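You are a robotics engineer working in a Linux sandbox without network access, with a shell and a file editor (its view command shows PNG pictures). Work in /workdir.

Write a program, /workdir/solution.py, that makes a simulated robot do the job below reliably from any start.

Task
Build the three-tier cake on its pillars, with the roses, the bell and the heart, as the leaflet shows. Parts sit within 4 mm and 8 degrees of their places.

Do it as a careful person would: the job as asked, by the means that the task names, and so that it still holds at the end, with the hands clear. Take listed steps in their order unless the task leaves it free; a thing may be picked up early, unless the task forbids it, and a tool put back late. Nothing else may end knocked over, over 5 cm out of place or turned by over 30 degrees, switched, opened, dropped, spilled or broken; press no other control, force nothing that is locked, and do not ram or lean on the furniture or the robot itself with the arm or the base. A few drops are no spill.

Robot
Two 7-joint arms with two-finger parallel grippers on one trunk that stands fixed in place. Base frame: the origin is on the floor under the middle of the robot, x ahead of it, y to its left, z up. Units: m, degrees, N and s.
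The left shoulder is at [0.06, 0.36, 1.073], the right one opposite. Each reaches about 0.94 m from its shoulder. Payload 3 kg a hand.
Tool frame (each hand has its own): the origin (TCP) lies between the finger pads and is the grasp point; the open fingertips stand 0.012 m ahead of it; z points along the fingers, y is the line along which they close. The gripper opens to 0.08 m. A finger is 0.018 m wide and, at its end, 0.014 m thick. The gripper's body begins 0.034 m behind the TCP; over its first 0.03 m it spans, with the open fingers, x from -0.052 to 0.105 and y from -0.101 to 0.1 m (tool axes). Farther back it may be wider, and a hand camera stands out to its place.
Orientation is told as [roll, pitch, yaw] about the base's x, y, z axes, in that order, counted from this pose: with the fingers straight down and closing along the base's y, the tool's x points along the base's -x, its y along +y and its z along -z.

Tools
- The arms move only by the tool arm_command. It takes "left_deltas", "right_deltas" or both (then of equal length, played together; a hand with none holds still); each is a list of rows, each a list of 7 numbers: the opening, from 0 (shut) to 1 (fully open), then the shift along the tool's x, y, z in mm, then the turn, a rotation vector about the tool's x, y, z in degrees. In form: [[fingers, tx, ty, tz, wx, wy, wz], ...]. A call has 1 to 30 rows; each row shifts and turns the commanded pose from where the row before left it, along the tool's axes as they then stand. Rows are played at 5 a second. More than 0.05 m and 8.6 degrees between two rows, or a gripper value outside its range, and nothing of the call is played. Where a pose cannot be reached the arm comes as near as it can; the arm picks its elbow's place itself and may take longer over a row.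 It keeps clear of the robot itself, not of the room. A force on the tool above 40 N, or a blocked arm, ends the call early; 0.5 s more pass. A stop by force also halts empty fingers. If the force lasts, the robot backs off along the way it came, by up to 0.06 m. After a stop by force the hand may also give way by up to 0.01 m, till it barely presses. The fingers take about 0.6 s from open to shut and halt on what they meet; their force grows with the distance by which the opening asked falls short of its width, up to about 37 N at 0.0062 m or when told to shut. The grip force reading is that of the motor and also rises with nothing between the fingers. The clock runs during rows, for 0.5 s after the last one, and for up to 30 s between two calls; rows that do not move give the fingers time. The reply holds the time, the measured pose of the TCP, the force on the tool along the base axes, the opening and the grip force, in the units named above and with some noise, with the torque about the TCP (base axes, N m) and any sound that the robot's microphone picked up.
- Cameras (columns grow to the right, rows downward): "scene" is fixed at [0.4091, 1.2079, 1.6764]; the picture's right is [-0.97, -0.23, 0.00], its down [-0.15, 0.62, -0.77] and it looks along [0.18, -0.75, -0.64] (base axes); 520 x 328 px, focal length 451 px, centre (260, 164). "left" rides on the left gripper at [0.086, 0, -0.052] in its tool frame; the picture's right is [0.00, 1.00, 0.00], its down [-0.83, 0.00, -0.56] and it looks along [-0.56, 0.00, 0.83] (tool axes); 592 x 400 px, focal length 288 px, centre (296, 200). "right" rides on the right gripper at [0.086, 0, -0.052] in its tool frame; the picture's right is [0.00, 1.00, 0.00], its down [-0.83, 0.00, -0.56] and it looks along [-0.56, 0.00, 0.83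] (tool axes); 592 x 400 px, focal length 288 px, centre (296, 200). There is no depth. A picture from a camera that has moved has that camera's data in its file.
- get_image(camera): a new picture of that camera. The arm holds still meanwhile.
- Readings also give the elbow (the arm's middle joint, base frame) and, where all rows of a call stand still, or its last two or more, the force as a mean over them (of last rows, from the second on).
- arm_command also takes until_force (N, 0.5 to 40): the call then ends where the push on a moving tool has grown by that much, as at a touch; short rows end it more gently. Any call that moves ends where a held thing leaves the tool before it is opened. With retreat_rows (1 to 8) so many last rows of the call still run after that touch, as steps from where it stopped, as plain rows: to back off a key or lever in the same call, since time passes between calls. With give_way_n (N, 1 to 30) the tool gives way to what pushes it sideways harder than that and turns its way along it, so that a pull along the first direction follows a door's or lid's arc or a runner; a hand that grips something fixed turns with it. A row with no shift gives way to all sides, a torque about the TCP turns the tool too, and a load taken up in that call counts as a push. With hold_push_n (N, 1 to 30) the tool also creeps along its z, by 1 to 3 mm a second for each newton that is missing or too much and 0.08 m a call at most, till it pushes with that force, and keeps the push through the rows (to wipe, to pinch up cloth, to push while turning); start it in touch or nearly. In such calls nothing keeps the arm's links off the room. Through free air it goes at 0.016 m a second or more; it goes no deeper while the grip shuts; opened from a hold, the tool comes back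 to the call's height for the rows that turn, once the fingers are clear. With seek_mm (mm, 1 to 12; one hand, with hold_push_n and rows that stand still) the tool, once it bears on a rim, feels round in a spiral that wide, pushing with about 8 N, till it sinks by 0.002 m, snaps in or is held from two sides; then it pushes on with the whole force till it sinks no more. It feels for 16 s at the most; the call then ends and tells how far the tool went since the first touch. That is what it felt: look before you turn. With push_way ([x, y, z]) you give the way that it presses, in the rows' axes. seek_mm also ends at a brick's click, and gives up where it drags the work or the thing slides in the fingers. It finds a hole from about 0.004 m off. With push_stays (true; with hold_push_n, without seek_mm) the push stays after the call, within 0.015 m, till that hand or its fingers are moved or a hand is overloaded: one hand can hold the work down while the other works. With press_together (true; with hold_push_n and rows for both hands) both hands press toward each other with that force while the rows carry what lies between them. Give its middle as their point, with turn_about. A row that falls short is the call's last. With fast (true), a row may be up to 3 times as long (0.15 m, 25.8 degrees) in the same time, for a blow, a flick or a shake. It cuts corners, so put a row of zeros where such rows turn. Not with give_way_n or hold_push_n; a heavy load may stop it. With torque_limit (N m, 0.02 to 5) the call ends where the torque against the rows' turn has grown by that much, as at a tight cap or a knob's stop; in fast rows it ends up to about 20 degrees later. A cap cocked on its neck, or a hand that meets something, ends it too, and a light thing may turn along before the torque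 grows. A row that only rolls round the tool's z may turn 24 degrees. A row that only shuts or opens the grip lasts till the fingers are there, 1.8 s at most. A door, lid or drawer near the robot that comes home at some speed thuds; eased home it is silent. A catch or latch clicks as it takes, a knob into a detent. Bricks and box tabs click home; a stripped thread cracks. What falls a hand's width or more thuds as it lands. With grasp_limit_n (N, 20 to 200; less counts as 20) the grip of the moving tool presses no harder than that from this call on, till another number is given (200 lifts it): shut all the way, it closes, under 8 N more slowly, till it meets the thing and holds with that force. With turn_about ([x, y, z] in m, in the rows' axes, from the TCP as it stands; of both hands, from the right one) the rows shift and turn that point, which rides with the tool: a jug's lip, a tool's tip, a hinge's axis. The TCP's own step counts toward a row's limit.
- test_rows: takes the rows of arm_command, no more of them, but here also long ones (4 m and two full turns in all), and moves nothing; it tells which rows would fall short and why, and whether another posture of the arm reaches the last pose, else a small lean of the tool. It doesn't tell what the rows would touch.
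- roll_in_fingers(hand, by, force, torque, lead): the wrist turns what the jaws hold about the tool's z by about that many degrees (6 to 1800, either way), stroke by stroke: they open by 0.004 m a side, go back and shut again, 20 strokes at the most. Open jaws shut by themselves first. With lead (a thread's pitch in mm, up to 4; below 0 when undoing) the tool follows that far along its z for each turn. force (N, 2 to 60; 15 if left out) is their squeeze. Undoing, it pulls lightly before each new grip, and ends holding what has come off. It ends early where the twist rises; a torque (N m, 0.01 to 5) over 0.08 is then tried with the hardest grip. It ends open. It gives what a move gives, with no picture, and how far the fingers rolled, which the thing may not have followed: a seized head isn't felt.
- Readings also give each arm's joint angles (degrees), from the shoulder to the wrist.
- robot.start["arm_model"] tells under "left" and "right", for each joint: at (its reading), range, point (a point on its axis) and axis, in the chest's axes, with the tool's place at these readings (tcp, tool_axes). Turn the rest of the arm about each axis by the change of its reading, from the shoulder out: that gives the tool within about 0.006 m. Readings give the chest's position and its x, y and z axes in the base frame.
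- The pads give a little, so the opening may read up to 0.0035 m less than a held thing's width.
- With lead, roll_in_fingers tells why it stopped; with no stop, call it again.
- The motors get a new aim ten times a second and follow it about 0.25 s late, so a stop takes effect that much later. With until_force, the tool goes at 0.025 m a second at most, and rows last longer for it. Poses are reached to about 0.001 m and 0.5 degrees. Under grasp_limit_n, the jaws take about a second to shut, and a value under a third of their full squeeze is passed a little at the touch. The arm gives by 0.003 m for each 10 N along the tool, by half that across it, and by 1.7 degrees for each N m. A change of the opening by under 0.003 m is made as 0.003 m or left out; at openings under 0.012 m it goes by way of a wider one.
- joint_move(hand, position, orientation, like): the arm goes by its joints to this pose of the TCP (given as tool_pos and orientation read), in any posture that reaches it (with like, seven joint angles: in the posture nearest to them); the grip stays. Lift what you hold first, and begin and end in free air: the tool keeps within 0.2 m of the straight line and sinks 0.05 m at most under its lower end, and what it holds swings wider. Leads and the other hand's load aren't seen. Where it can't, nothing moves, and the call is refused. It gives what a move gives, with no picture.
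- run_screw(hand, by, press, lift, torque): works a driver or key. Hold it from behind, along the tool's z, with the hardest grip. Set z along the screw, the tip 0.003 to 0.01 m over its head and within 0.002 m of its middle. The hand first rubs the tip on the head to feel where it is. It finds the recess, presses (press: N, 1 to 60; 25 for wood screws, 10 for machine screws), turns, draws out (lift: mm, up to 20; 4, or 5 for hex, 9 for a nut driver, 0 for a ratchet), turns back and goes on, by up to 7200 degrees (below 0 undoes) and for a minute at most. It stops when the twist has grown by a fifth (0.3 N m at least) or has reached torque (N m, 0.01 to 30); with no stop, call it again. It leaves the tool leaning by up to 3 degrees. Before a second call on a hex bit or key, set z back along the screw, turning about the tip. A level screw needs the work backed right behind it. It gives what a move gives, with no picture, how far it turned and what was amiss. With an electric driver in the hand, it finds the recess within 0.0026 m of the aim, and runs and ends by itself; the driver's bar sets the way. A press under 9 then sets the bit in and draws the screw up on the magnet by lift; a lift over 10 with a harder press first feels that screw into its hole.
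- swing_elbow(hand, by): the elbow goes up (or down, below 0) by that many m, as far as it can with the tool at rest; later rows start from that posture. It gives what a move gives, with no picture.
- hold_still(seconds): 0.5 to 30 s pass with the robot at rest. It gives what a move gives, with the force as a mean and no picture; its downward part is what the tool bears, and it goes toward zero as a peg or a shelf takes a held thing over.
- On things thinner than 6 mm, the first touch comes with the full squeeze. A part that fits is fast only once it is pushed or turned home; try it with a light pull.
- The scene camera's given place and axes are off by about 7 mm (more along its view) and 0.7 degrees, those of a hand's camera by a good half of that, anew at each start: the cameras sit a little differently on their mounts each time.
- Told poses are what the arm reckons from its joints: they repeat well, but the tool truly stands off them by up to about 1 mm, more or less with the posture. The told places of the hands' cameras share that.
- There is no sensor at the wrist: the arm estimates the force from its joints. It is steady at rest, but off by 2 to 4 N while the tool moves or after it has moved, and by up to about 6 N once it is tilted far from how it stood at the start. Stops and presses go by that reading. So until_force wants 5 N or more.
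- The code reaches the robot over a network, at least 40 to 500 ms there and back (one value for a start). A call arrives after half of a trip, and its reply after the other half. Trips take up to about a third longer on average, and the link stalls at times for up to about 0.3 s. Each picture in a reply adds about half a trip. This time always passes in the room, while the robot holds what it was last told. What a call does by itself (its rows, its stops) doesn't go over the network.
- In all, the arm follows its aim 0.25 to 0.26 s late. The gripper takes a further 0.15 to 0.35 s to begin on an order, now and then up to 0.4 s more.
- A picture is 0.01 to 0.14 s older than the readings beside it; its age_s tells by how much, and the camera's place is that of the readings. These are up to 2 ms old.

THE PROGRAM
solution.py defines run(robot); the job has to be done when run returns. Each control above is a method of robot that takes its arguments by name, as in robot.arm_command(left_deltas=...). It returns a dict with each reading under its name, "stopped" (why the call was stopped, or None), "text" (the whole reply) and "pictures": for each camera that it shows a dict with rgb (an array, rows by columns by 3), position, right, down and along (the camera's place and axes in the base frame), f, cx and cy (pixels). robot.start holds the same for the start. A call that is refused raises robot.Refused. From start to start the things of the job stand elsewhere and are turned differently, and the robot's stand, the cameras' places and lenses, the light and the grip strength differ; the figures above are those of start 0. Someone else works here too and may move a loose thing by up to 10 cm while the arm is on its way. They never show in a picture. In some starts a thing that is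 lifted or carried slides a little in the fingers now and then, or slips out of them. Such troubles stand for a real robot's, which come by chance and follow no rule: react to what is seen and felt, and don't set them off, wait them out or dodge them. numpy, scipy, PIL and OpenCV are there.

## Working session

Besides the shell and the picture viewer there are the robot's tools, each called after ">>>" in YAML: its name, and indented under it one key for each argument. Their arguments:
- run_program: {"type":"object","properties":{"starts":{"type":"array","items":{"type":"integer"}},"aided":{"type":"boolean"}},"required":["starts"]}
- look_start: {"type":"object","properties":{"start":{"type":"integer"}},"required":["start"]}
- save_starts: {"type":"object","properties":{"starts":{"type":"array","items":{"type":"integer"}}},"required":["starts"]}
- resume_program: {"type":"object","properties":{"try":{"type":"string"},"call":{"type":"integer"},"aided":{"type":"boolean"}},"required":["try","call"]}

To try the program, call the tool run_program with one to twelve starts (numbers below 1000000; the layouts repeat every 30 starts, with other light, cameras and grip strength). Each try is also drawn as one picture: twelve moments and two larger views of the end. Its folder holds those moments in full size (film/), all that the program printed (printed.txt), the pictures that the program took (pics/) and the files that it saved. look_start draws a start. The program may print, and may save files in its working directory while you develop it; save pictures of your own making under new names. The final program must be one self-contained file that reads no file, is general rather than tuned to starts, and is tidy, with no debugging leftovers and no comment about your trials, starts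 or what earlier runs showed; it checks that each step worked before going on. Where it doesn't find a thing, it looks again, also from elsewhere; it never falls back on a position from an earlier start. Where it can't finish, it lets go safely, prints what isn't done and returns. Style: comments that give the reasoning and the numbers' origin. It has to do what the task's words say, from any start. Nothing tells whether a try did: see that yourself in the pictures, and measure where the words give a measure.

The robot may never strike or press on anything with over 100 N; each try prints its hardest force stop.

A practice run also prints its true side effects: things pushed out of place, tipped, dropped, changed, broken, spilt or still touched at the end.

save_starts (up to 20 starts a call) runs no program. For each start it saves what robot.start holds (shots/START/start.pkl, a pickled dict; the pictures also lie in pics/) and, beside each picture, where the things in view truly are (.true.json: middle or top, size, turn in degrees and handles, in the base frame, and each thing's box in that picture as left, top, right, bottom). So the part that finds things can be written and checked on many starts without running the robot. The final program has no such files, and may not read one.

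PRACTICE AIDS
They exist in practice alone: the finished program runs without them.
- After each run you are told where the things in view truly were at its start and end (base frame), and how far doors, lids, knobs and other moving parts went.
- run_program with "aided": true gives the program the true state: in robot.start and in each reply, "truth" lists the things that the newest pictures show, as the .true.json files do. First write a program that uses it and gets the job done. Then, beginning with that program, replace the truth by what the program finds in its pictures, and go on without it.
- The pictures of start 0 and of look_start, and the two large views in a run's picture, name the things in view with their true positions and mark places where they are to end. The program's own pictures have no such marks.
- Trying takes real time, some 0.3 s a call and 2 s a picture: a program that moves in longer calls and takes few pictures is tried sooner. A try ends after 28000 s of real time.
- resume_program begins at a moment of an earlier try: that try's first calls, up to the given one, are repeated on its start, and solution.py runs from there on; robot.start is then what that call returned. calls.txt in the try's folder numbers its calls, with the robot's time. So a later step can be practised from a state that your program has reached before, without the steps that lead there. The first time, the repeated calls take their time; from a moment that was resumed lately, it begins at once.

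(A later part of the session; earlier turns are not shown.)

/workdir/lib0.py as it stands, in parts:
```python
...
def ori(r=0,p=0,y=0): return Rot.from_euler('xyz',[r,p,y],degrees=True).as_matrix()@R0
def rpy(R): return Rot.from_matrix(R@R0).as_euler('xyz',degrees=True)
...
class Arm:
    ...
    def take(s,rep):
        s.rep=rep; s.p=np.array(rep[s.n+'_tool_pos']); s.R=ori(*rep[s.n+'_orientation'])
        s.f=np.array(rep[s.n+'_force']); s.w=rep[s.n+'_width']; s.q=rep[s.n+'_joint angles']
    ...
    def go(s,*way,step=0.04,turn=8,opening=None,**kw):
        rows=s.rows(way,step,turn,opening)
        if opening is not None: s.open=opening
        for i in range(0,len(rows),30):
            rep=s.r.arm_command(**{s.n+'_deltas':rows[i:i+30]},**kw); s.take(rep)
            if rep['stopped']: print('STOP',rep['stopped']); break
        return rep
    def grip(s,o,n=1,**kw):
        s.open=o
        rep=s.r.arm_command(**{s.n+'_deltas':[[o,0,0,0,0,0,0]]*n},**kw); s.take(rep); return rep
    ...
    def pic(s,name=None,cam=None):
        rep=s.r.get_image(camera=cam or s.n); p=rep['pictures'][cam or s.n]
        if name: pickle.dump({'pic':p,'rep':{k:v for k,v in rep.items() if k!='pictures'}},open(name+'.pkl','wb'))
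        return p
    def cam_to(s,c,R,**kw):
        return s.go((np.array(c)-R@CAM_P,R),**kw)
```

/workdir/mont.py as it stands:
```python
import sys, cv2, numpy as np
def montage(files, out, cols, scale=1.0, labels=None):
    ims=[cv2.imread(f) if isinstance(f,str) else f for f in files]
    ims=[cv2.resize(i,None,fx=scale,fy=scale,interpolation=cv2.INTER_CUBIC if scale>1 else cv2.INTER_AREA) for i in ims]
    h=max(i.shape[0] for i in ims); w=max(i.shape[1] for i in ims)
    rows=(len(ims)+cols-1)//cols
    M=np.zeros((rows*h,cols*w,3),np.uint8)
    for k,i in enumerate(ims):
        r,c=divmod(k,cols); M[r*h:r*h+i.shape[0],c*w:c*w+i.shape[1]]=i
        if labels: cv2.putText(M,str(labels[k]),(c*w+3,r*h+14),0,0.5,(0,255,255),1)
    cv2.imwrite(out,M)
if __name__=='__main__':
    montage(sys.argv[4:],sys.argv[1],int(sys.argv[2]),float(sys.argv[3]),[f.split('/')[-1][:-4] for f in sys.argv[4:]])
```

View /workdir/v/a.png

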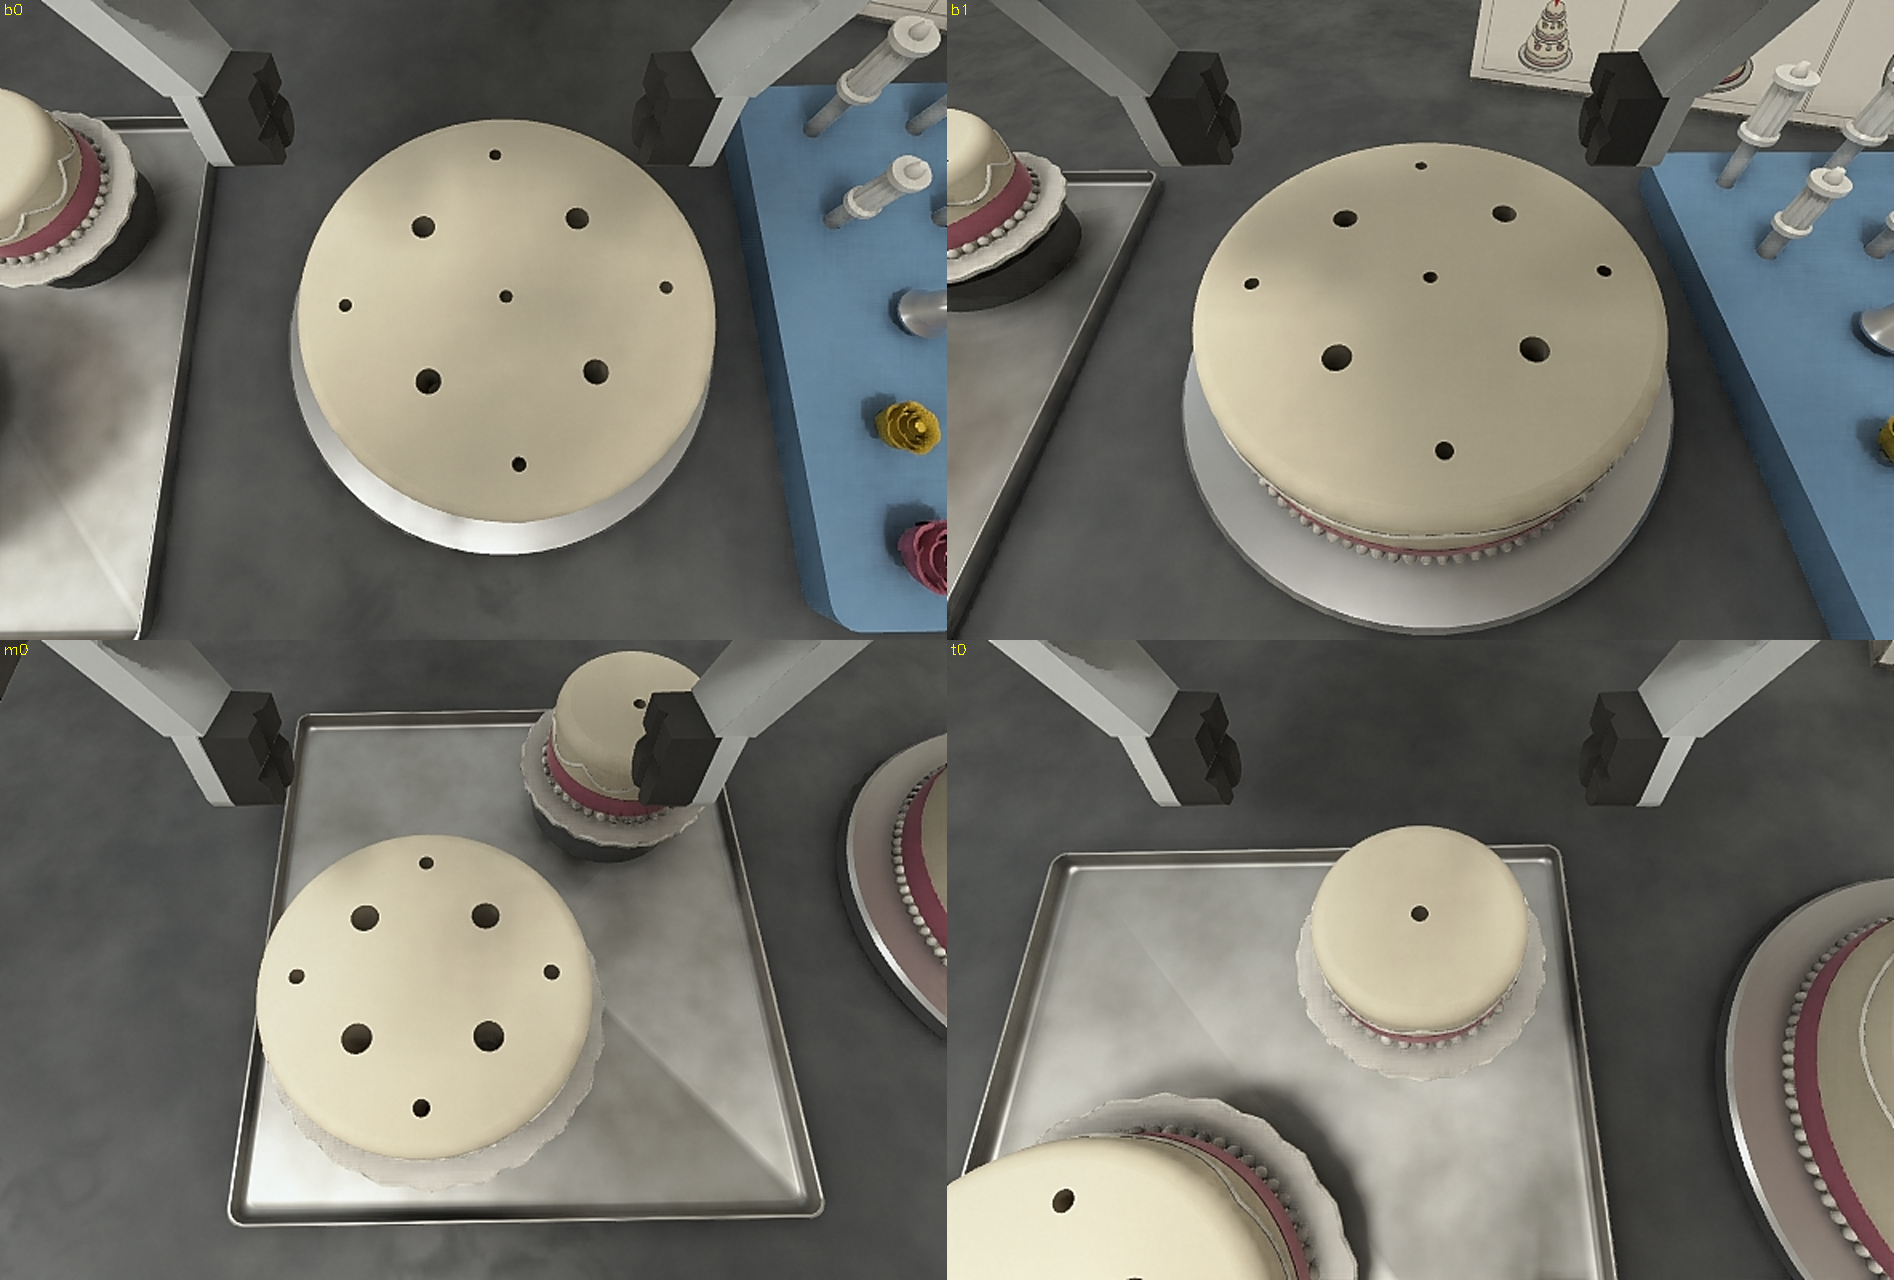

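View /workdir/v/b.png

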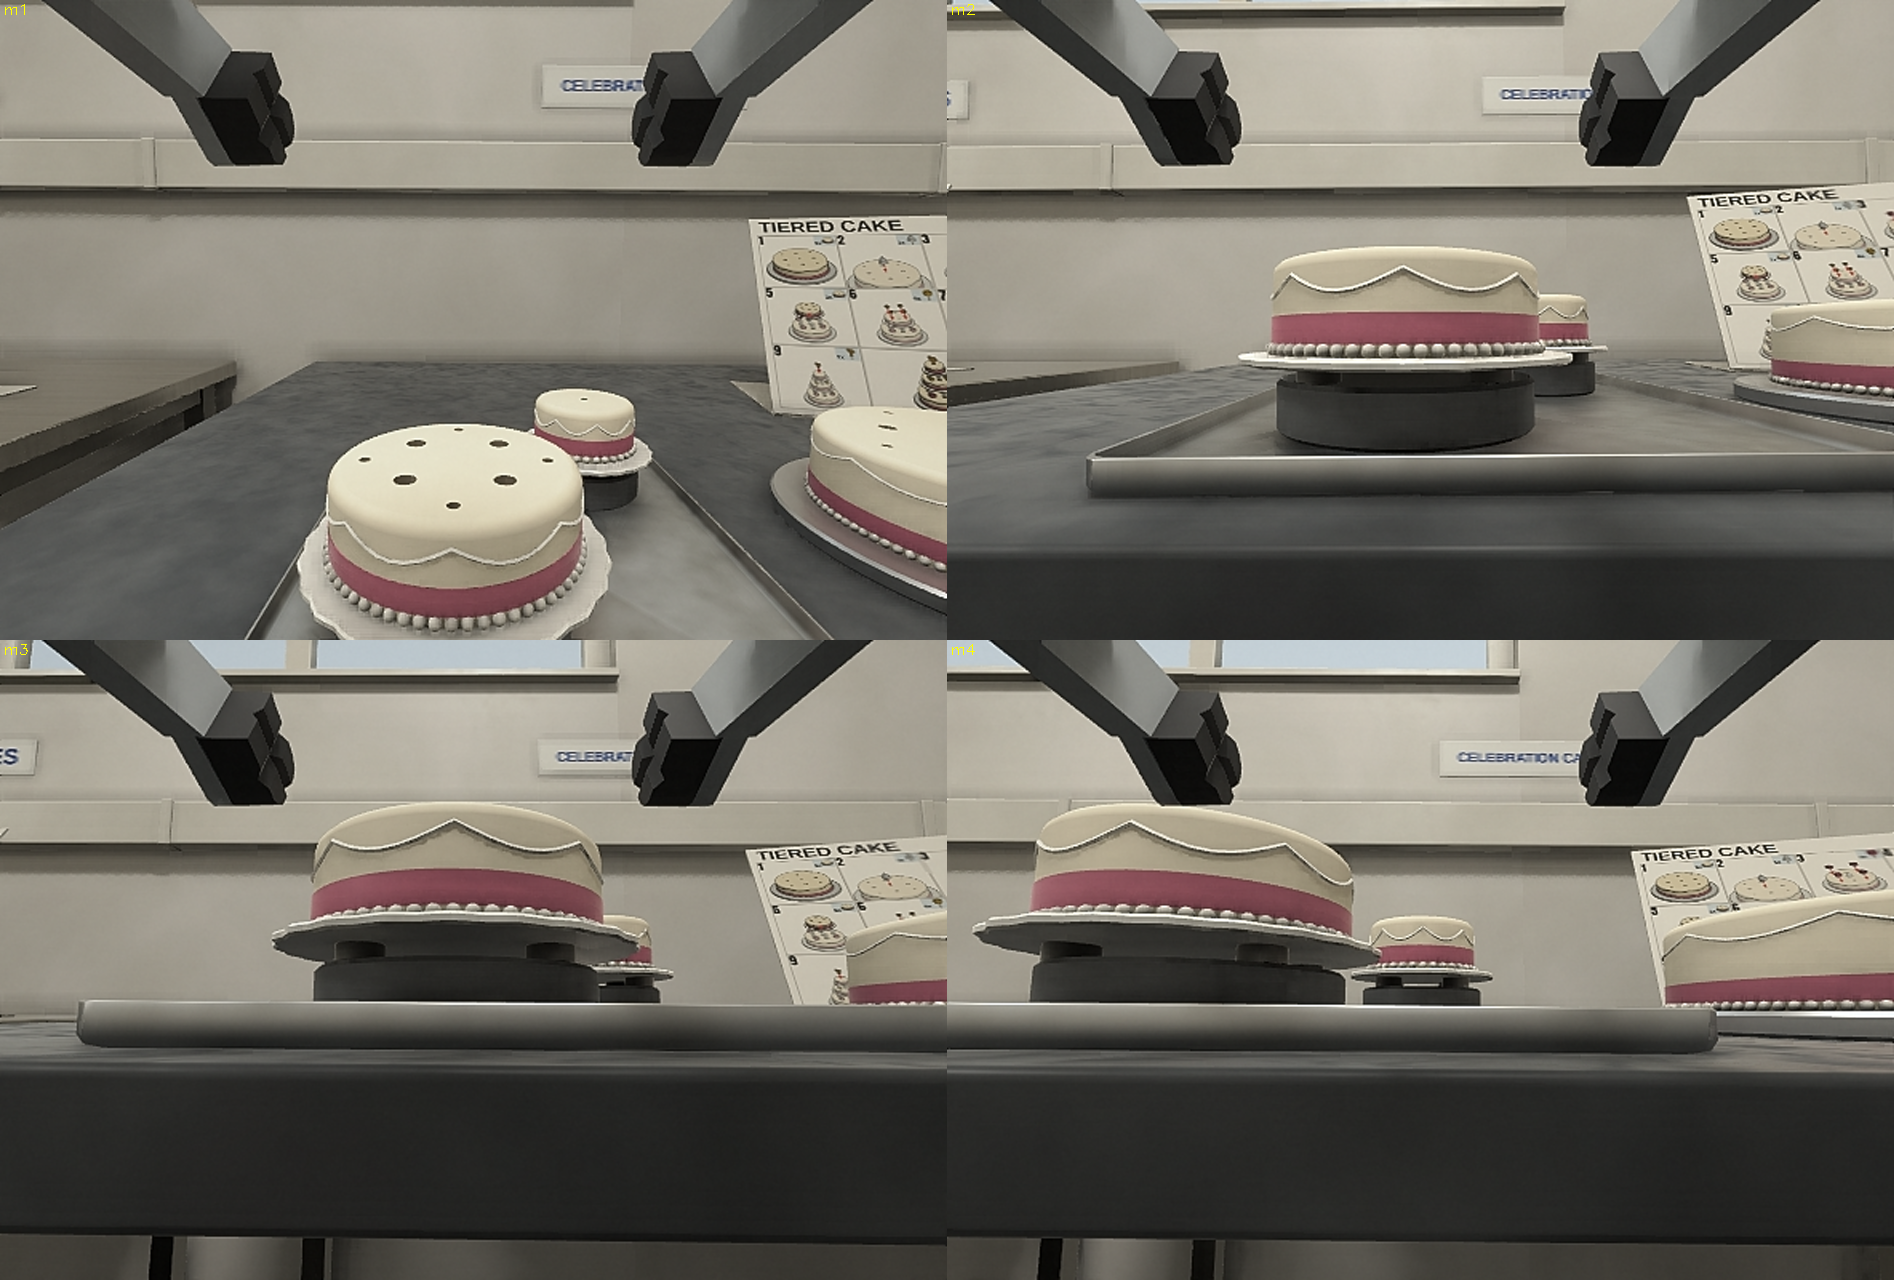

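View /workdir/v/c.png

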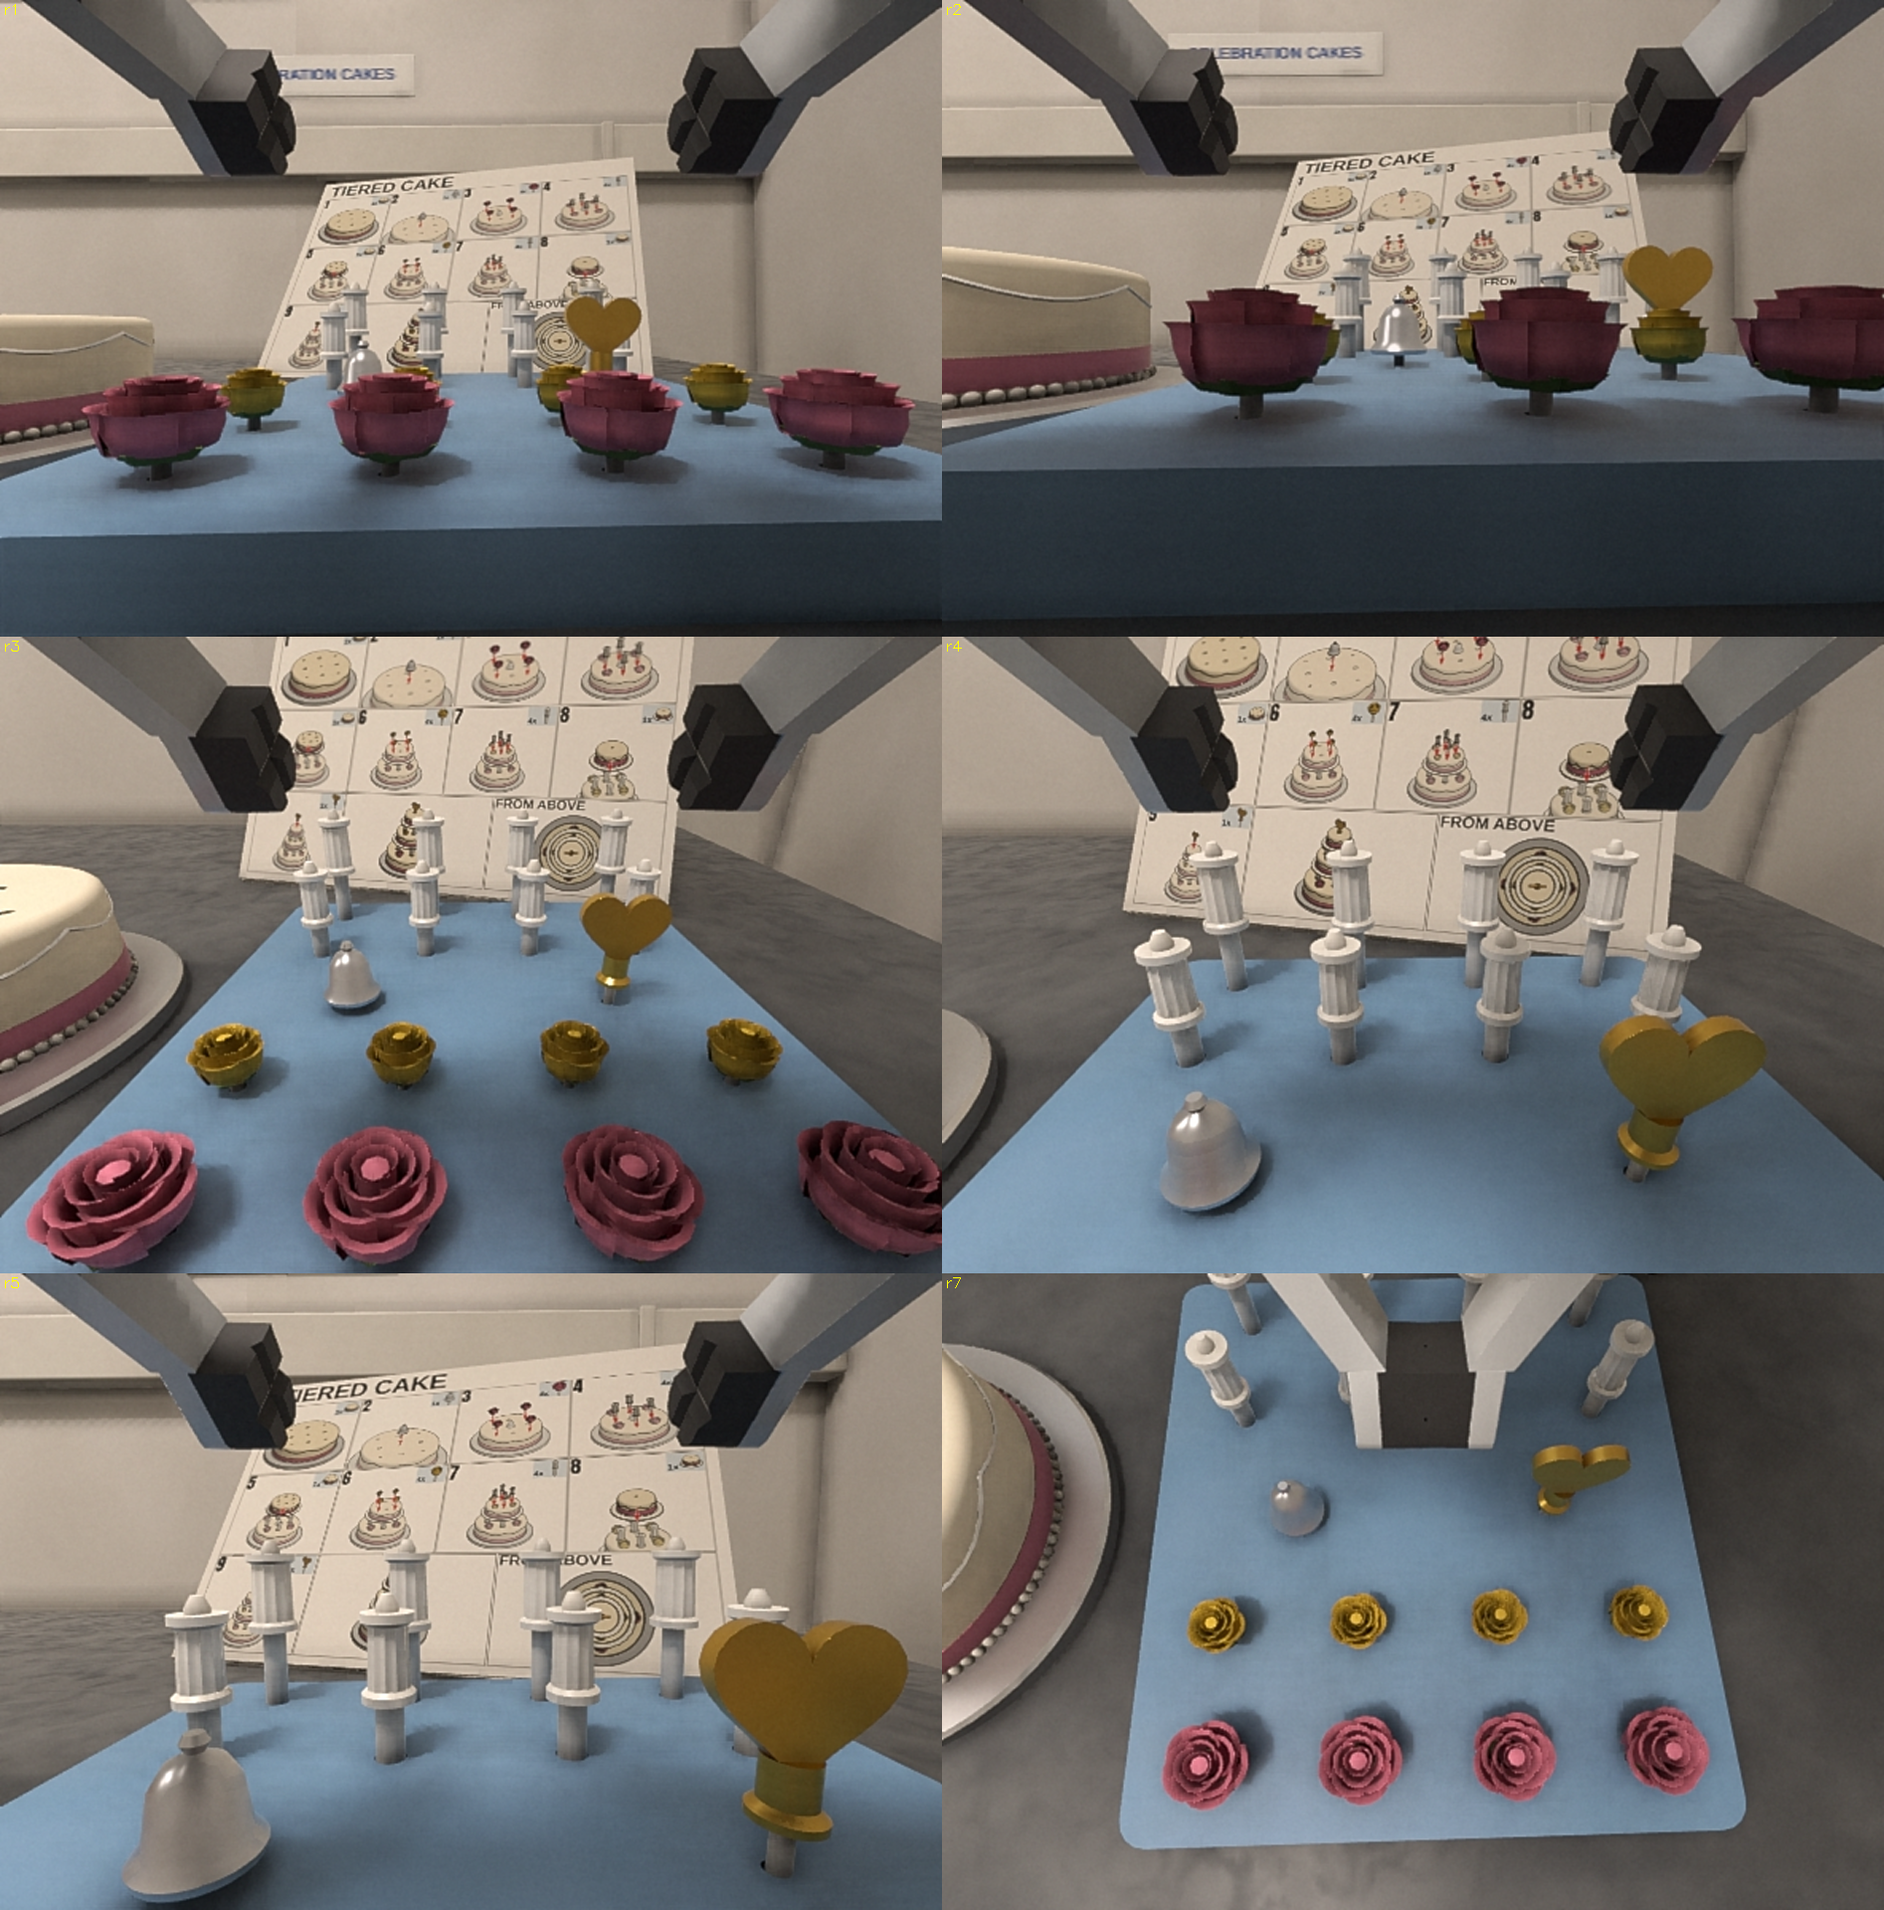

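```bash
cd /workdir; cat > geo.py <<'E'
import numpy as np, cv2, pickle
from scipy.spatial.transform import Rotation as Rot
from scipy.optimize import least_squares
from lib0 import ori
def load(f): return pickle.load(open(f,'rb'))
def camR(p):
    M=np.array([p['right'],p['down'],p['along']],float).T
    u,s,vt=np.linalg.svd(M); return u@vt
def pose(p,c=np.zeros(6)):
    R=camR(p); return np.array(p['position'])+R@c[:3], R@Rot.from_rotvec(c[3:6]).as_matrix()
OFF=0.5
def proj(p,X,c=np.zeros(6)):
    t,R=pose(p,c); x=(np.atleast_2d(X)-t)@R
    f=p['f']*(1+(c[6] if len(c)>6 else 0))
    return x[:,:2]/x[:,2:]*f+[p['cx']-OFF,p['cy']-OFF]
def back(p,uv,z,c=np.zeros(6)):
    t,R=pose(p,c); uv=np.atleast_2d(uv).astype(float)
    f=p['f']*(1+(c[6] if len(c)>6 else 0))
    d=np.c_[(uv-[p['cx']-OFF,p['cy']-OFF])/f,np.ones(len(uv))]@R.T
    return t+d*((z-t[2])/d[:,2])[:,None]
def holes(rgb):
    g=cv2.cvtColor(rgb,cv2.COLOR_RGB2GRAY).astype(np.float32)
    bg=cv2.morphologyEx(cv2.GaussianBlur(g,(0,0),1),cv2.MORPH_CLOSE,cv2.getStructuringElement(cv2.MORPH_ELLIPSE,(31,31)))
    m=((g<0.62*bg)&(bg>110)).astype(np.uint8)
    n,lab,st,cen=cv2.connectedComponentsWithStats(m)
    out=[]
    for i in range(1,n):
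        x,y,w,h,a=st[i]
        if a<5 or a>900 or a<0.55*w*h or x<5 or y<5 or x+w>rgb.shape[1]-5 or y+h>rgb.shape[0]-5: continue
        sl=np.s_[y-5:y+h+5,x-5:x+w+5]; mm=(lab[sl]==i).astype(np.uint8)
        ring=cv2.dilate(mm,np.ones((9,9)))-cv2.dilate(mm,np.ones((5,5)))>0
        v=g[sl][ring]; col=rgb[sl][ring].mean(0)
        if v.std()>0.08*v.mean() or col[2]>0.92*col[0] or col[1]<0.8*col[0]: continue
        hi=np.median(v); lo=np.percentile(g[sl][mm>0],40)
        wgt=np.clip(((hi-g[sl])/(hi-lo)-0.2)/0.6,0,1)*cv2.dilate(mm,np.ones((3,3)))
        yy,xx=np.mgrid[sl]; out.append([(wgt*xx).sum()/wgt.sum(),(wgt*yy).sum()/wgt.sum(),wgt.sum()])
    return np.array(out).reshape(-1,3)
E
cat > t1.py <<'E'
from geo import *
d='runs/004_start0/'
P={n:load(d+n+'.pkl')['pic'] for n in ['b0','b1','m0','t0','m1','x']}
P['s']=load('shots/0/start.pkl')['pictures']['left']
pts=[];obs=[]
for n,p in P.items():
    for u,v,a in holes(p['rgb']):
        X=back(p,[u,v],0.807)[0]
        if X[1]>0.35: X=back(p,[u,v],0.82)[0]
        k=[i for i,q in enumerate(pts) if np.linalg.norm(q-X)<0.012]
        if not k: pts.append(X); k=[len(pts)-1]
        obs.append((n,k[0],u,v,a))
cnt=np.bincount([o[1] for o in obs]); obs=[o for o in obs if cnt[o[1]]>1]
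def res(x):
    c=x[:7];X=x[7:].reshape(-1,3)
    return np.concatenate([proj(P[n],X[k],c)[0]-[u,v] for n,k,u,v,a in obs]+[c[:3]/0.01,c[3:6]/0.02,c[6:]/0.02,(X-pts).ravel()*1])
r=least_squares(res,np.r_[np.zeros(7),np.ravel(pts)],loss='soft_l1')
np.set_printoptions(precision=4,suppress=True,linewidth=150)
c=r.x[:7];X=r.x[7:].reshape(-1,3);print(c,np.degrees(c[3:6]),np.sqrt((r.fun[:2*len(obs)]**2).mean()))
for k in range(len(X)):
    if cnt[k]>1:
        ds=[]
        for n,kk,u,v,a in obs:
            if kk==k:
                q=back(P[n],[[u,v],[u+1,v],[u,v+1]],X[k,2],c); A=np.linalg.norm(np.cross(q[1]-q[0],q[2]-q[0])); ds.append(2000*np.sqrt(a*A/np.pi))
        cc=[0.716,0.183] if X[k,1]<0.35 else [0.647,0.536]
        print(k,cnt[k],X[k],np.linalg.norm(X[k,:2]-cc).round(4),np.round(ds,1))
np.save('cl0.npy',c)
for n in P: print(n,np.array([r.fun[2*i:2*i+2] for i,o in enumerate(obs) if o[0]==n]).mean(0))
E
python3 t1.py
```

```text
[-0.0011 -0.0037 -0.0029 -0.0003  0.0055 -0.0035 -0.0039] [-0.0191  0.3169 -0.1986] 0.3156597914579252
0 3 [0.6434 0.1811 0.8056] 0.0727 [5.8 5.9 5.6]
1 4 [0.677  0.219  0.8056] 0.0531 [10.8 10.9 10.4 10.7]
2 4 [0.681  0.1475 0.8059] 0.0498 [10.7 10.7 10.3 10.6]
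3 5 [0.7106 0.2568 0.8057] 0.074 [5.8 5.8 5.  5.1 5.5]
4 4 [0.7148 0.1853 0.8057] 0.0026 [5.8 5.8 5.4 5.6]
5 4 [0.7187 0.1139 0.8059] 0.0692 [5.8 5.8 5.2 5.6]
6 4 [0.7486 0.2233 0.8054] 0.0518 [10.9 10.7 10.1 10.6]
7 4 [0.7525 0.1516 0.8056] 0.0482 [10.8 10.7 10.1 10.4]
8 3 [0.7866 0.1895 0.8051] 0.0709 [5.8 5.6 5.6]
10 3 [0.5983 0.5368 0.8199] 0.0487 [5.9 5.7 5.7]
11 3 [0.6217 0.5607 0.8198] 0.0353 [10.9 10.6 10.6]
12 3 [0.6226 0.5139 0.8198] 0.033 [10.9 10.5 10.7]
13 3 [0.6449 0.5851 0.8197] 0.0491 [5.9 5.6 5.2]
14 4 [0.6464 0.4903 0.8197] 0.0457 [5.9 5.3 5.4 5.6]
15 4 [0.6693 0.5146 0.8197] 0.0309 [10.8 10.3 10.4 10.5]
16 3 [0.6687 0.5615 0.8196] 0.0335 [10.9 10.3 10.4]
17 4 [0.6935 0.539  0.8192] 0.0466 [5.8 6.  5.3 5.6]
18 2 [0.7828 0.4408 0.8147] 0.1659 [6.  5.3]
b0 [-0.5772  0.0177]
b1 [ 0.6319 -0.0852]
m0 [-0.2003  0.0718]
t0 [-0.1119 -0.1747]
m1 [0.3982 0.2366]
x [ 0.0109 -0.2764]
s [-0.1454  0.1823]
```

```bash
cd /workdir; cat >> geo.py <<'E'
def ortho(p,c,origin,ex,ey,w,h,res,grid=0.01,maj=5):
    """picture resampled on the plane origin+u*ex+v*ey, u in w, v in h (top row = h[1])"""
    us=np.arange(w[0],w[1],res); vs=np.arange(h[1],h[0],-res)
    U,V=np.meshgrid(us,vs); X=np.array(origin)+U[...,None]*np.array(ex)+V[...,None]*np.array(ey)
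    uv=proj(p,X.reshape(-1,3),c).reshape(*U.shape,2).astype(np.float32)
    im=cv2.remap(p['rgb'][...,::-1].copy(),uv[...,0],uv[...,1],cv2.INTER_CUBIC)
    if grid:
        ov=im.copy()
        for k in range(int(np.ceil(w[0]/grid)),int(w[1]/grid)+1):
            x=int(round((k*grid-w[0])/res)); cv2.line(ov,(x,0),(x,im.shape[0]),(0,255,0) if k%maj else (0,0,255),1)
        for k in range(int(np.ceil(h[0]/grid)),int(h[1]/grid)+1):
            y=int(round((h[1]-k*grid)/res)); cv2.line(ov,(0,y),(im.shape[1],y),(0,255,0) if k%maj else (0,0,255),1)
        im=cv2.addWeighted(im,0.75,ov,0.25,0)
        for k in range(int(np.ceil(w[0]/grid)),int(w[1]/grid)+1):
            if k%maj==0: cv2.putText(im,f'{k*grid*1000:.0f}',(int((k*grid-w[0])/res),im.shape[0]-3),0,0.4,(0,255,255),1)
        for k in range(int(np.ceil(h[0]/grid)),int(h[1]/grid)+1):
            if k%maj==0: cv2.putText(im,f'{k*grid*1000:.0f}',(0,int((h[1]-k*grid)/res)),0,0.4,(0,255,255),1)
    return im
E
cat > t2.py <<'E'
from geo import *
from mont import montage
d='runs/004_start0/'; c=np.load('cl0.npy')
P={n:load(d+n+'.pkl')['pic'] for n in ['b0','b1','m0','t0','m1','m2','m3','m4']}
a=ortho(P['m2'],c,[0.6458,0.5377,0],[0,-1,0],[0,0,1],(-0.1,0.1),(0.73,0.83),0.00022,0.002)
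b=ortho(P['m4'],c,[0.7828,0.4408,0],[0,-1,0],[0,0,1],(-0.1,0.1),(0.73,0.83),0.00022,0.002)
e=ortho(P['m0'],c,[0,0,0.776],[0,-1,0],[1,0,0],(-0.66,-0.46),(0.52,0.66),0.00022,0.002)
f=ortho(P['t0'],c,[0,0,0.776],[0,-1,0],[1,0,0],(-0.54,-0.34),(0.71,0.85),0.00022,0.002)
montage([a,b,e,f],'v/a.png',2)
p=P['m0']
def fl(x,y,s=1.6): return [591-x/s,399-y/s]
print(back(p,[fl(300,714-640),fl(230,1222-640),fl(824,1212-640)],0.752,c))
print(back(P['t0'],[fl(1052-947,848-640),fl(1560-947,846-640)],0.752,c))
s=load('shots/0/start.pkl')['pictures']['right']
print(back(s,[[163,104],[592,104],[234,382],[590,382]],0.74))
E
python3 t2.py
```

```text
[[0.84514716 0.63326048 0.752     ]
 [0.55135778 0.62777303 0.752     ]
 [0.55581651 0.36401366 0.752     ]]
[[0.84980879 0.63551341 0.752     ]
 [0.85025198 0.36778051 0.752     ]]
[[ 0.51436634 -0.44263871  0.74      ]
 [ 0.51477158  0.14013097  0.74      ]
 [ 1.31564973 -0.44295807  0.74      ]
 [ 1.31204987  0.59241093  0.74      ]]
```

View /workdir/v/a.png

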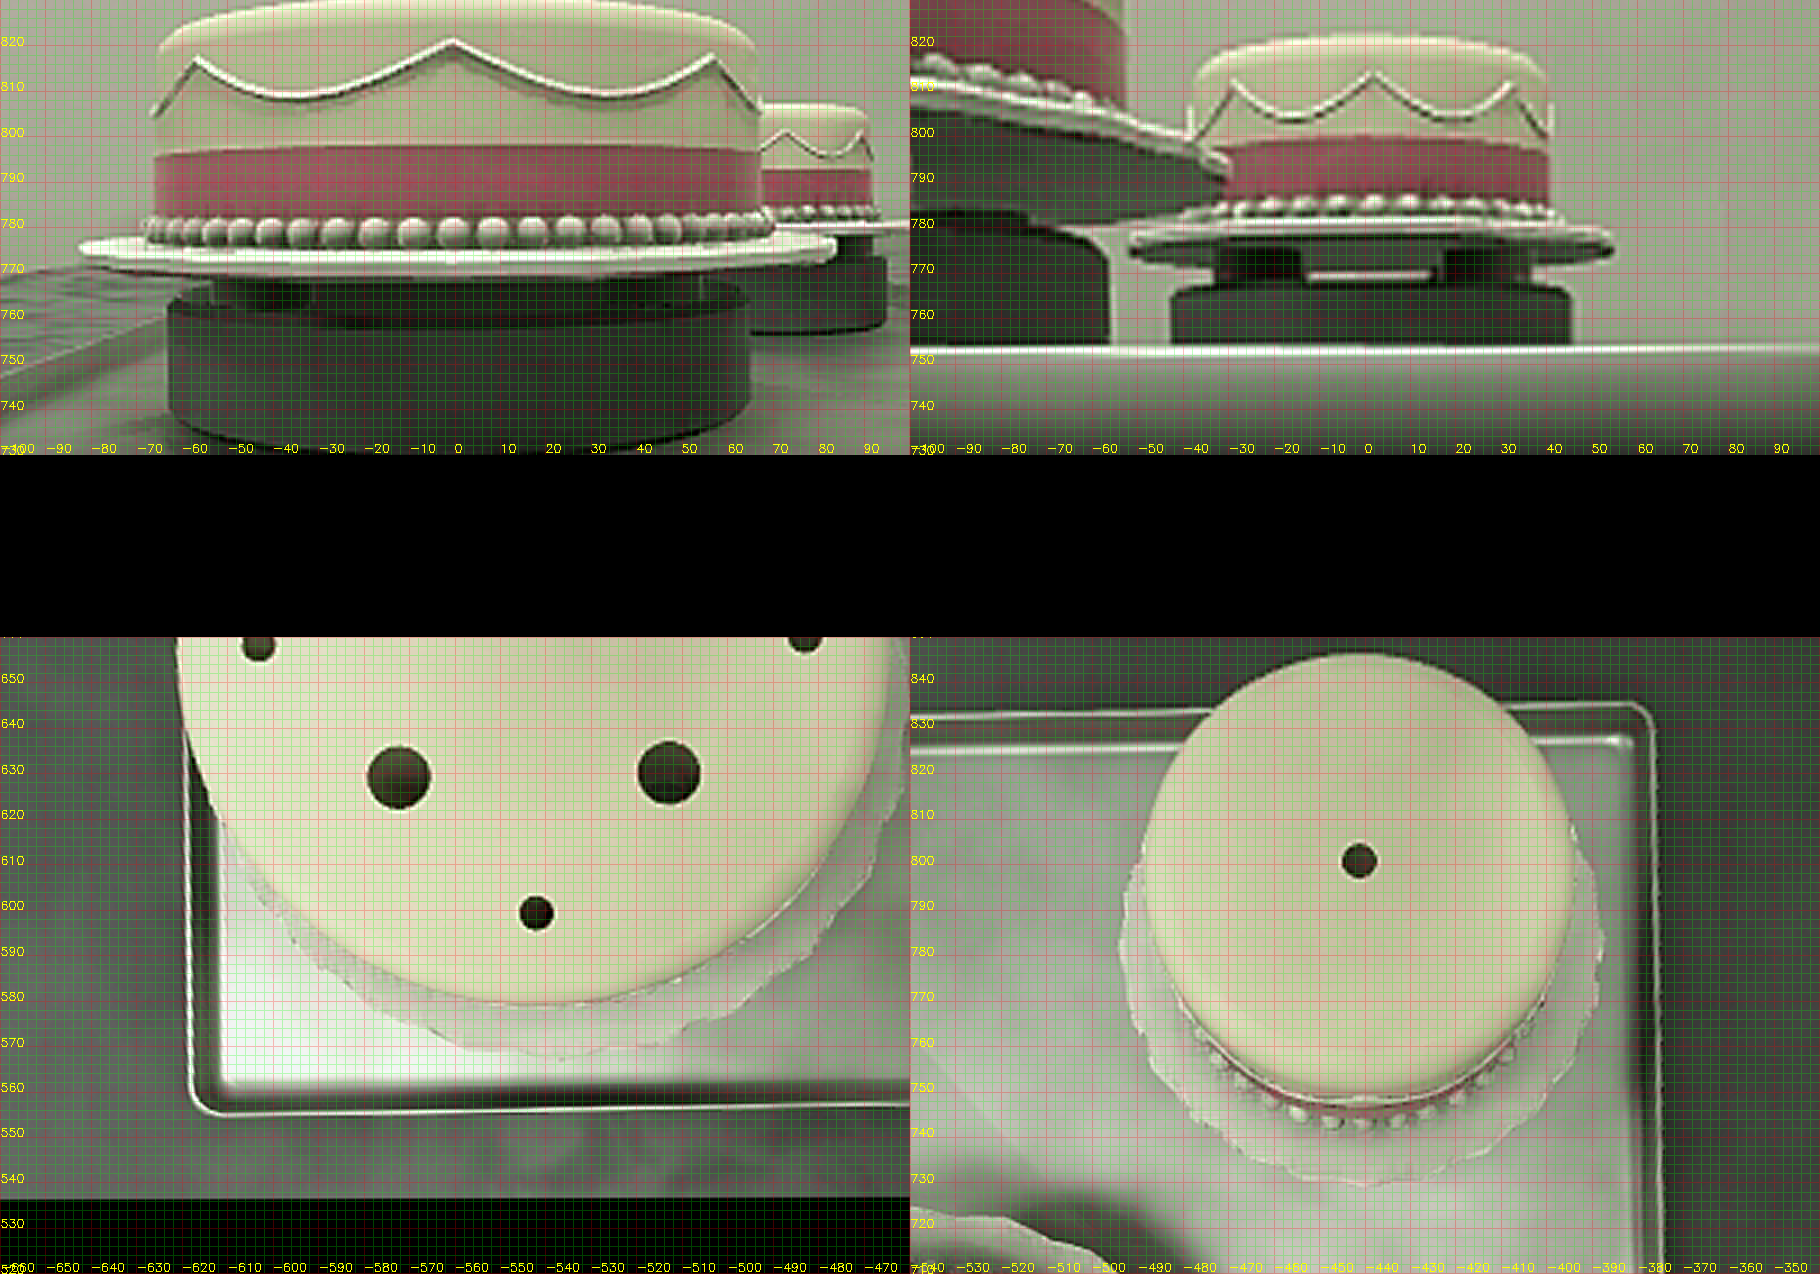

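```bash
cd /workdir; cat > main.py <<'E'
def run(robot):
    L=Arm(robot,'left'); R=Arm(robot,'right')
    def st(t,A=L):
        n=A.n; r=A.rep; print(t,A.p,rpy(A.R).round(1),'F',r.get(n+'_mean force',A.f),'T',r[n+'_wrist_torque'],'w',A.w,r[n+'_grasp_force'],A.q,r['stopped'],[l for l in r['text'].split('\n') if 'sound' in l or 'hear' in l])
    def still(A=L): A.take(robot.hold_still(seconds=0.6))
    O=ori(0,0,90)
    L.go(([0.554,0.395,0.9],O),opening=0.3); still(); st('above'); L.pic('a0')
    L.go(([0.554,0.395,0.757],O),until_force=10); still(); st('down'); L.pic('a1')
    L.grip(0,3); still(); st('shut'); L.pic('a2')
    L.go(([0.534,0.395,0.757],O),step=0.005,until_force=25); st('pull'); still(); st('pull'); L.pic('a3')
    L.grip(0.3,3); st('open')
    L.go((L.p+[0,0,0.12],O)); L.pic('a4')
E
cat lib0.py main.py > solution.py
```

```text
(no output)
```

>>> run_program:
  starts: [0]

```text
start 0: the program ran to its end; ended at 23 s after 15 calls; force stops 0; side effects: none; picture: runs/005_start0/film.png
truly, at the start (base frame, m): bottom cake tier middle [0.716, 0.183, 0.773], turned -87.0 degrees; middle cake tier middle [0.647, 0.536, 0.794], turned -89.0 degrees; top cake tier middle [0.783, 0.438, 0.792], turned -89.0 degrees; large sugar rose middle [0.603, -0.013, 0.766], turned -89.0 degrees; small sugar rose middle [0.66, -0.011, 0.764], turned -89.0 degrees; short pillar middle [0.776, -0.008, 0.78], turned -89.0 degrees; long pillar middle [0.836, -0.007, 0.789], turned -89.0 degrees; large sugar rose middle [0.604, -0.075, 0.766], turned -89.0 degrees; small sugar rose middle [0.661, -0.073, 0.764], turned -89.0 degrees; short pillar middle [0.777, -0.07, 0.78], turned -89.0 degrees; long pillar middle [0.837, -0.069,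 0.789], turned -89.0 degrees; large sugar rose middle [0.605, -0.137, 0.766], turned -89.0 degrees; small sugar rose middle [0.662, -0.135, 0.764], turned -89.0 degrees; short pillar middle [0.778, -0.132, 0.78], turned -89.0 degrees; long pillar middle [0.838, -0.131, 0.789], turned -89.0 degrees; large sugar rose middle [0.607, -0.199, 0.766], turned -89.0 degrees
truly, at the end (base frame, m): bottom cake tier middle [0.716, 0.183, 0.773], turned -87.0 degrees; middle cake tier middle [0.632, 0.533, 0.794], turned -91.0 degrees; top cake tier middle [0.764, 0.43, 0.792], turned -91.0 degrees; large sugar rose middle [0.603, -0.013, 0.766], turned -89.0 degrees; small sugar rose middle [0.66, -0.011, 0.764], turned -89.0 degrees; short pillar middle [0.776, -0.008, 0.78], turned -89.0 degrees; long pillar middle [0.836, -0.007, 0.789], turned -89.0 degrees; large sugar rose middle [0.604, -0.075, 0.766], turned -89.0 degrees; small sugar rose middle [0.661, -0.073, 0.764], turned -89.0 degrees; short pillar middle [0.777, -0.07, 0.78], turned -89.0 degrees; long pillar middle [0.837, -0.069, 0.789], turned -89.0 degrees; large sugar rose middle [0.605, -0.137, 0.766], turned -89.0 degrees; small sugar rose middle [0.662, -0.135, 0.764], turned -89.0 degrees; short pillar middle [0.778, -0.132, 0.78], turned -89.0 degrees; long pillar middle [0.838, -0.131, 0.789], turned -89.0 degrees; large sugar rose middle [0.607, -0.199, 0.766], turned -89.0 degrees
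above [0.5545 0.3953 0.9003] [ 0.  -0.1 90.1] F [-0.06, 0.65, 0.79] T [-0.05, 0.04, 0.09] w 0.0237 0.1 [2.7, 7.3, -6.6, 138.2, 1.3, 34.6, 85.1] None []
down [0.5545 0.3945 0.7575] [ 0.  -0.1 90.1] F [1.04, -1.04, -1.28] T [0.11, 0.02, 0.07] w 0.0237 0.1 [0.9, 28.6, -3.8, 135.6, 6.4, 16.0, 81.4] None []
shut [0.5545 0.3946 0.7575] [ 0.  -0.1 90.5] F [1.23, -0.94, -0.98] T [0.3, 0.05, 0.38] w 0.0026 37.0 [1.0, 28.6, -3.9, 135.6, 6.5, 16.0, 81.8] None []
pull [0.5344 0.395  0.7577] [-0.2  0.  89. ] F [0.5 0.4 1.6] T [0.16, -0.13, -0.24] w 0.0026 36.9 [0.3, 26.8, -3.4, 139.5, 6.6, 13.7, 79.9] None []
pull [0.5344 0.395  0.7577] [ 0.   0.1 89. ] F [1.43, 0.32, 1.73] T [-0.02, -0.07, -0.33] w 0.0026 37.2 [0.3, 26.8, -3.4, 139.3, 6.6, 14.0, 79.9] None []
open [0.5333 0.3948 0.7568] [ 0.   0.1 89.5] F [-0.18, 0.21, 0.38] T [0.04, -0.16, 0.0] w 0.0237 0.1 [0.4, 26.9, -3.4, 139.5, 6.8, 13.8, 80.3] None []
```

```bash
cd /workdir; cat >> lib0.py <<'E'
    def still(s,t=0.6): s.take(s.r.hold_still(seconds=t)); return s.rep
    def st(s,t):
        n=s.n; r=s.rep; print(t,s.p,rpy(s.R).round(1),'F',r.get(n+'_mean force',s.f),'T',r[n+'_wrist_torque'],'w',s.w,r[n+'_grasp_force'],s.q,r['stopped'],[l for l in r['text'].split('\n') if not l.startswith(('left','right','chest','clock'))])
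    def jm(s,p,R,like=None):
        kw={} if like is None else {'like':list(map(float,like))}
        s.take(s.r.joint_move(hand=s.n,position=list(map(float,p)),orientation=list(map(float,rpy(R))),**kw)); return s.rep
def axes(z,x):
    z=np.array(z,float); z/=np.linalg.norm(z); x=np.array(x,float); x=x-z*(x@z); x/=np.linalg.norm(x)
    return np.c_[x,np.cross(z,x),z]
E
cat > main.py <<'E'
def run(robot):
    L=Arm(robot,'left'); R=Arm(robot,'right')
    L.go(([0.55,0.13,1.0],ori(0,0,-90)),opening=0.3); L.st('L')
    O=ori(0,-56,0); O=Rot.from_euler('z',90,degrees=True).as_matrix()@O
    R.cam_to([0.55,-0.15,1.0],O); R.still(); R.st('R'); R.pic('f0')
    L.go(([0.55,0.06,1.0],ori(0,0,90))); L.still(); L.st('L'); R.pic('f1')
    L.go(([0.55,0.08,1.0],ori(0,0,0))); L.still(); L.st('L'); R.pic('f2')
    L.go(([0.55,0.3,1.0],ori(0,0,0)))
    R.go(([0.58,-0.2,1.0],ori()))
    # drag the foam by pressing on it
    y=-0.105
    R.go(([0.632,y,0.80],ori()),opening=0.6); R.still(); R.st('over foam')
    R.go(([0.632,y,0.765],ori()),until_force=8); R.st('touch'); R.still(); R.st('touch'); R.pic('p0')
    R.go((R.p+[-0.03,0,0],ori(0,0,-8)),step=0.006,hold_push_n=8); R.st('drag'); R.still(); R.st('drag'); R.pic('p1')
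    R.go((R.p+[0,0,0.12],ori())); R.pic('p2')
    # push the middle riser sideways with a tilted finger
    O=Rot.from_euler('z',90,degrees=True).as_matrix()@ori(0,0,0)
    O=axes([0.7,0,-0.7],[0,0,1])
    L.go(([0.55,0.3,1.0],ori(0,0,-90)))
    L.go(([0.55,0.5,0.95],ori(0,0,-179)),opening=0)
    L.go(([0.70,0.42,0.90],O)); L.st('L')
    L.go(([0.712,0.425,0.763],O),until_force=10); L.still(); L.st('L'); L.pic('q0')
    L.go(([0.742,0.430,0.763],O),until_force=10,step=0.005); L.still(); L.st('L'); L.pic('q1')
    L.go(([0.70,0.42,0.79],O),([0.70,0.42,0.9],O)); L.pic('q2')
E
cat lib0.py main.py > solution.py
```

```text
(no output)
```

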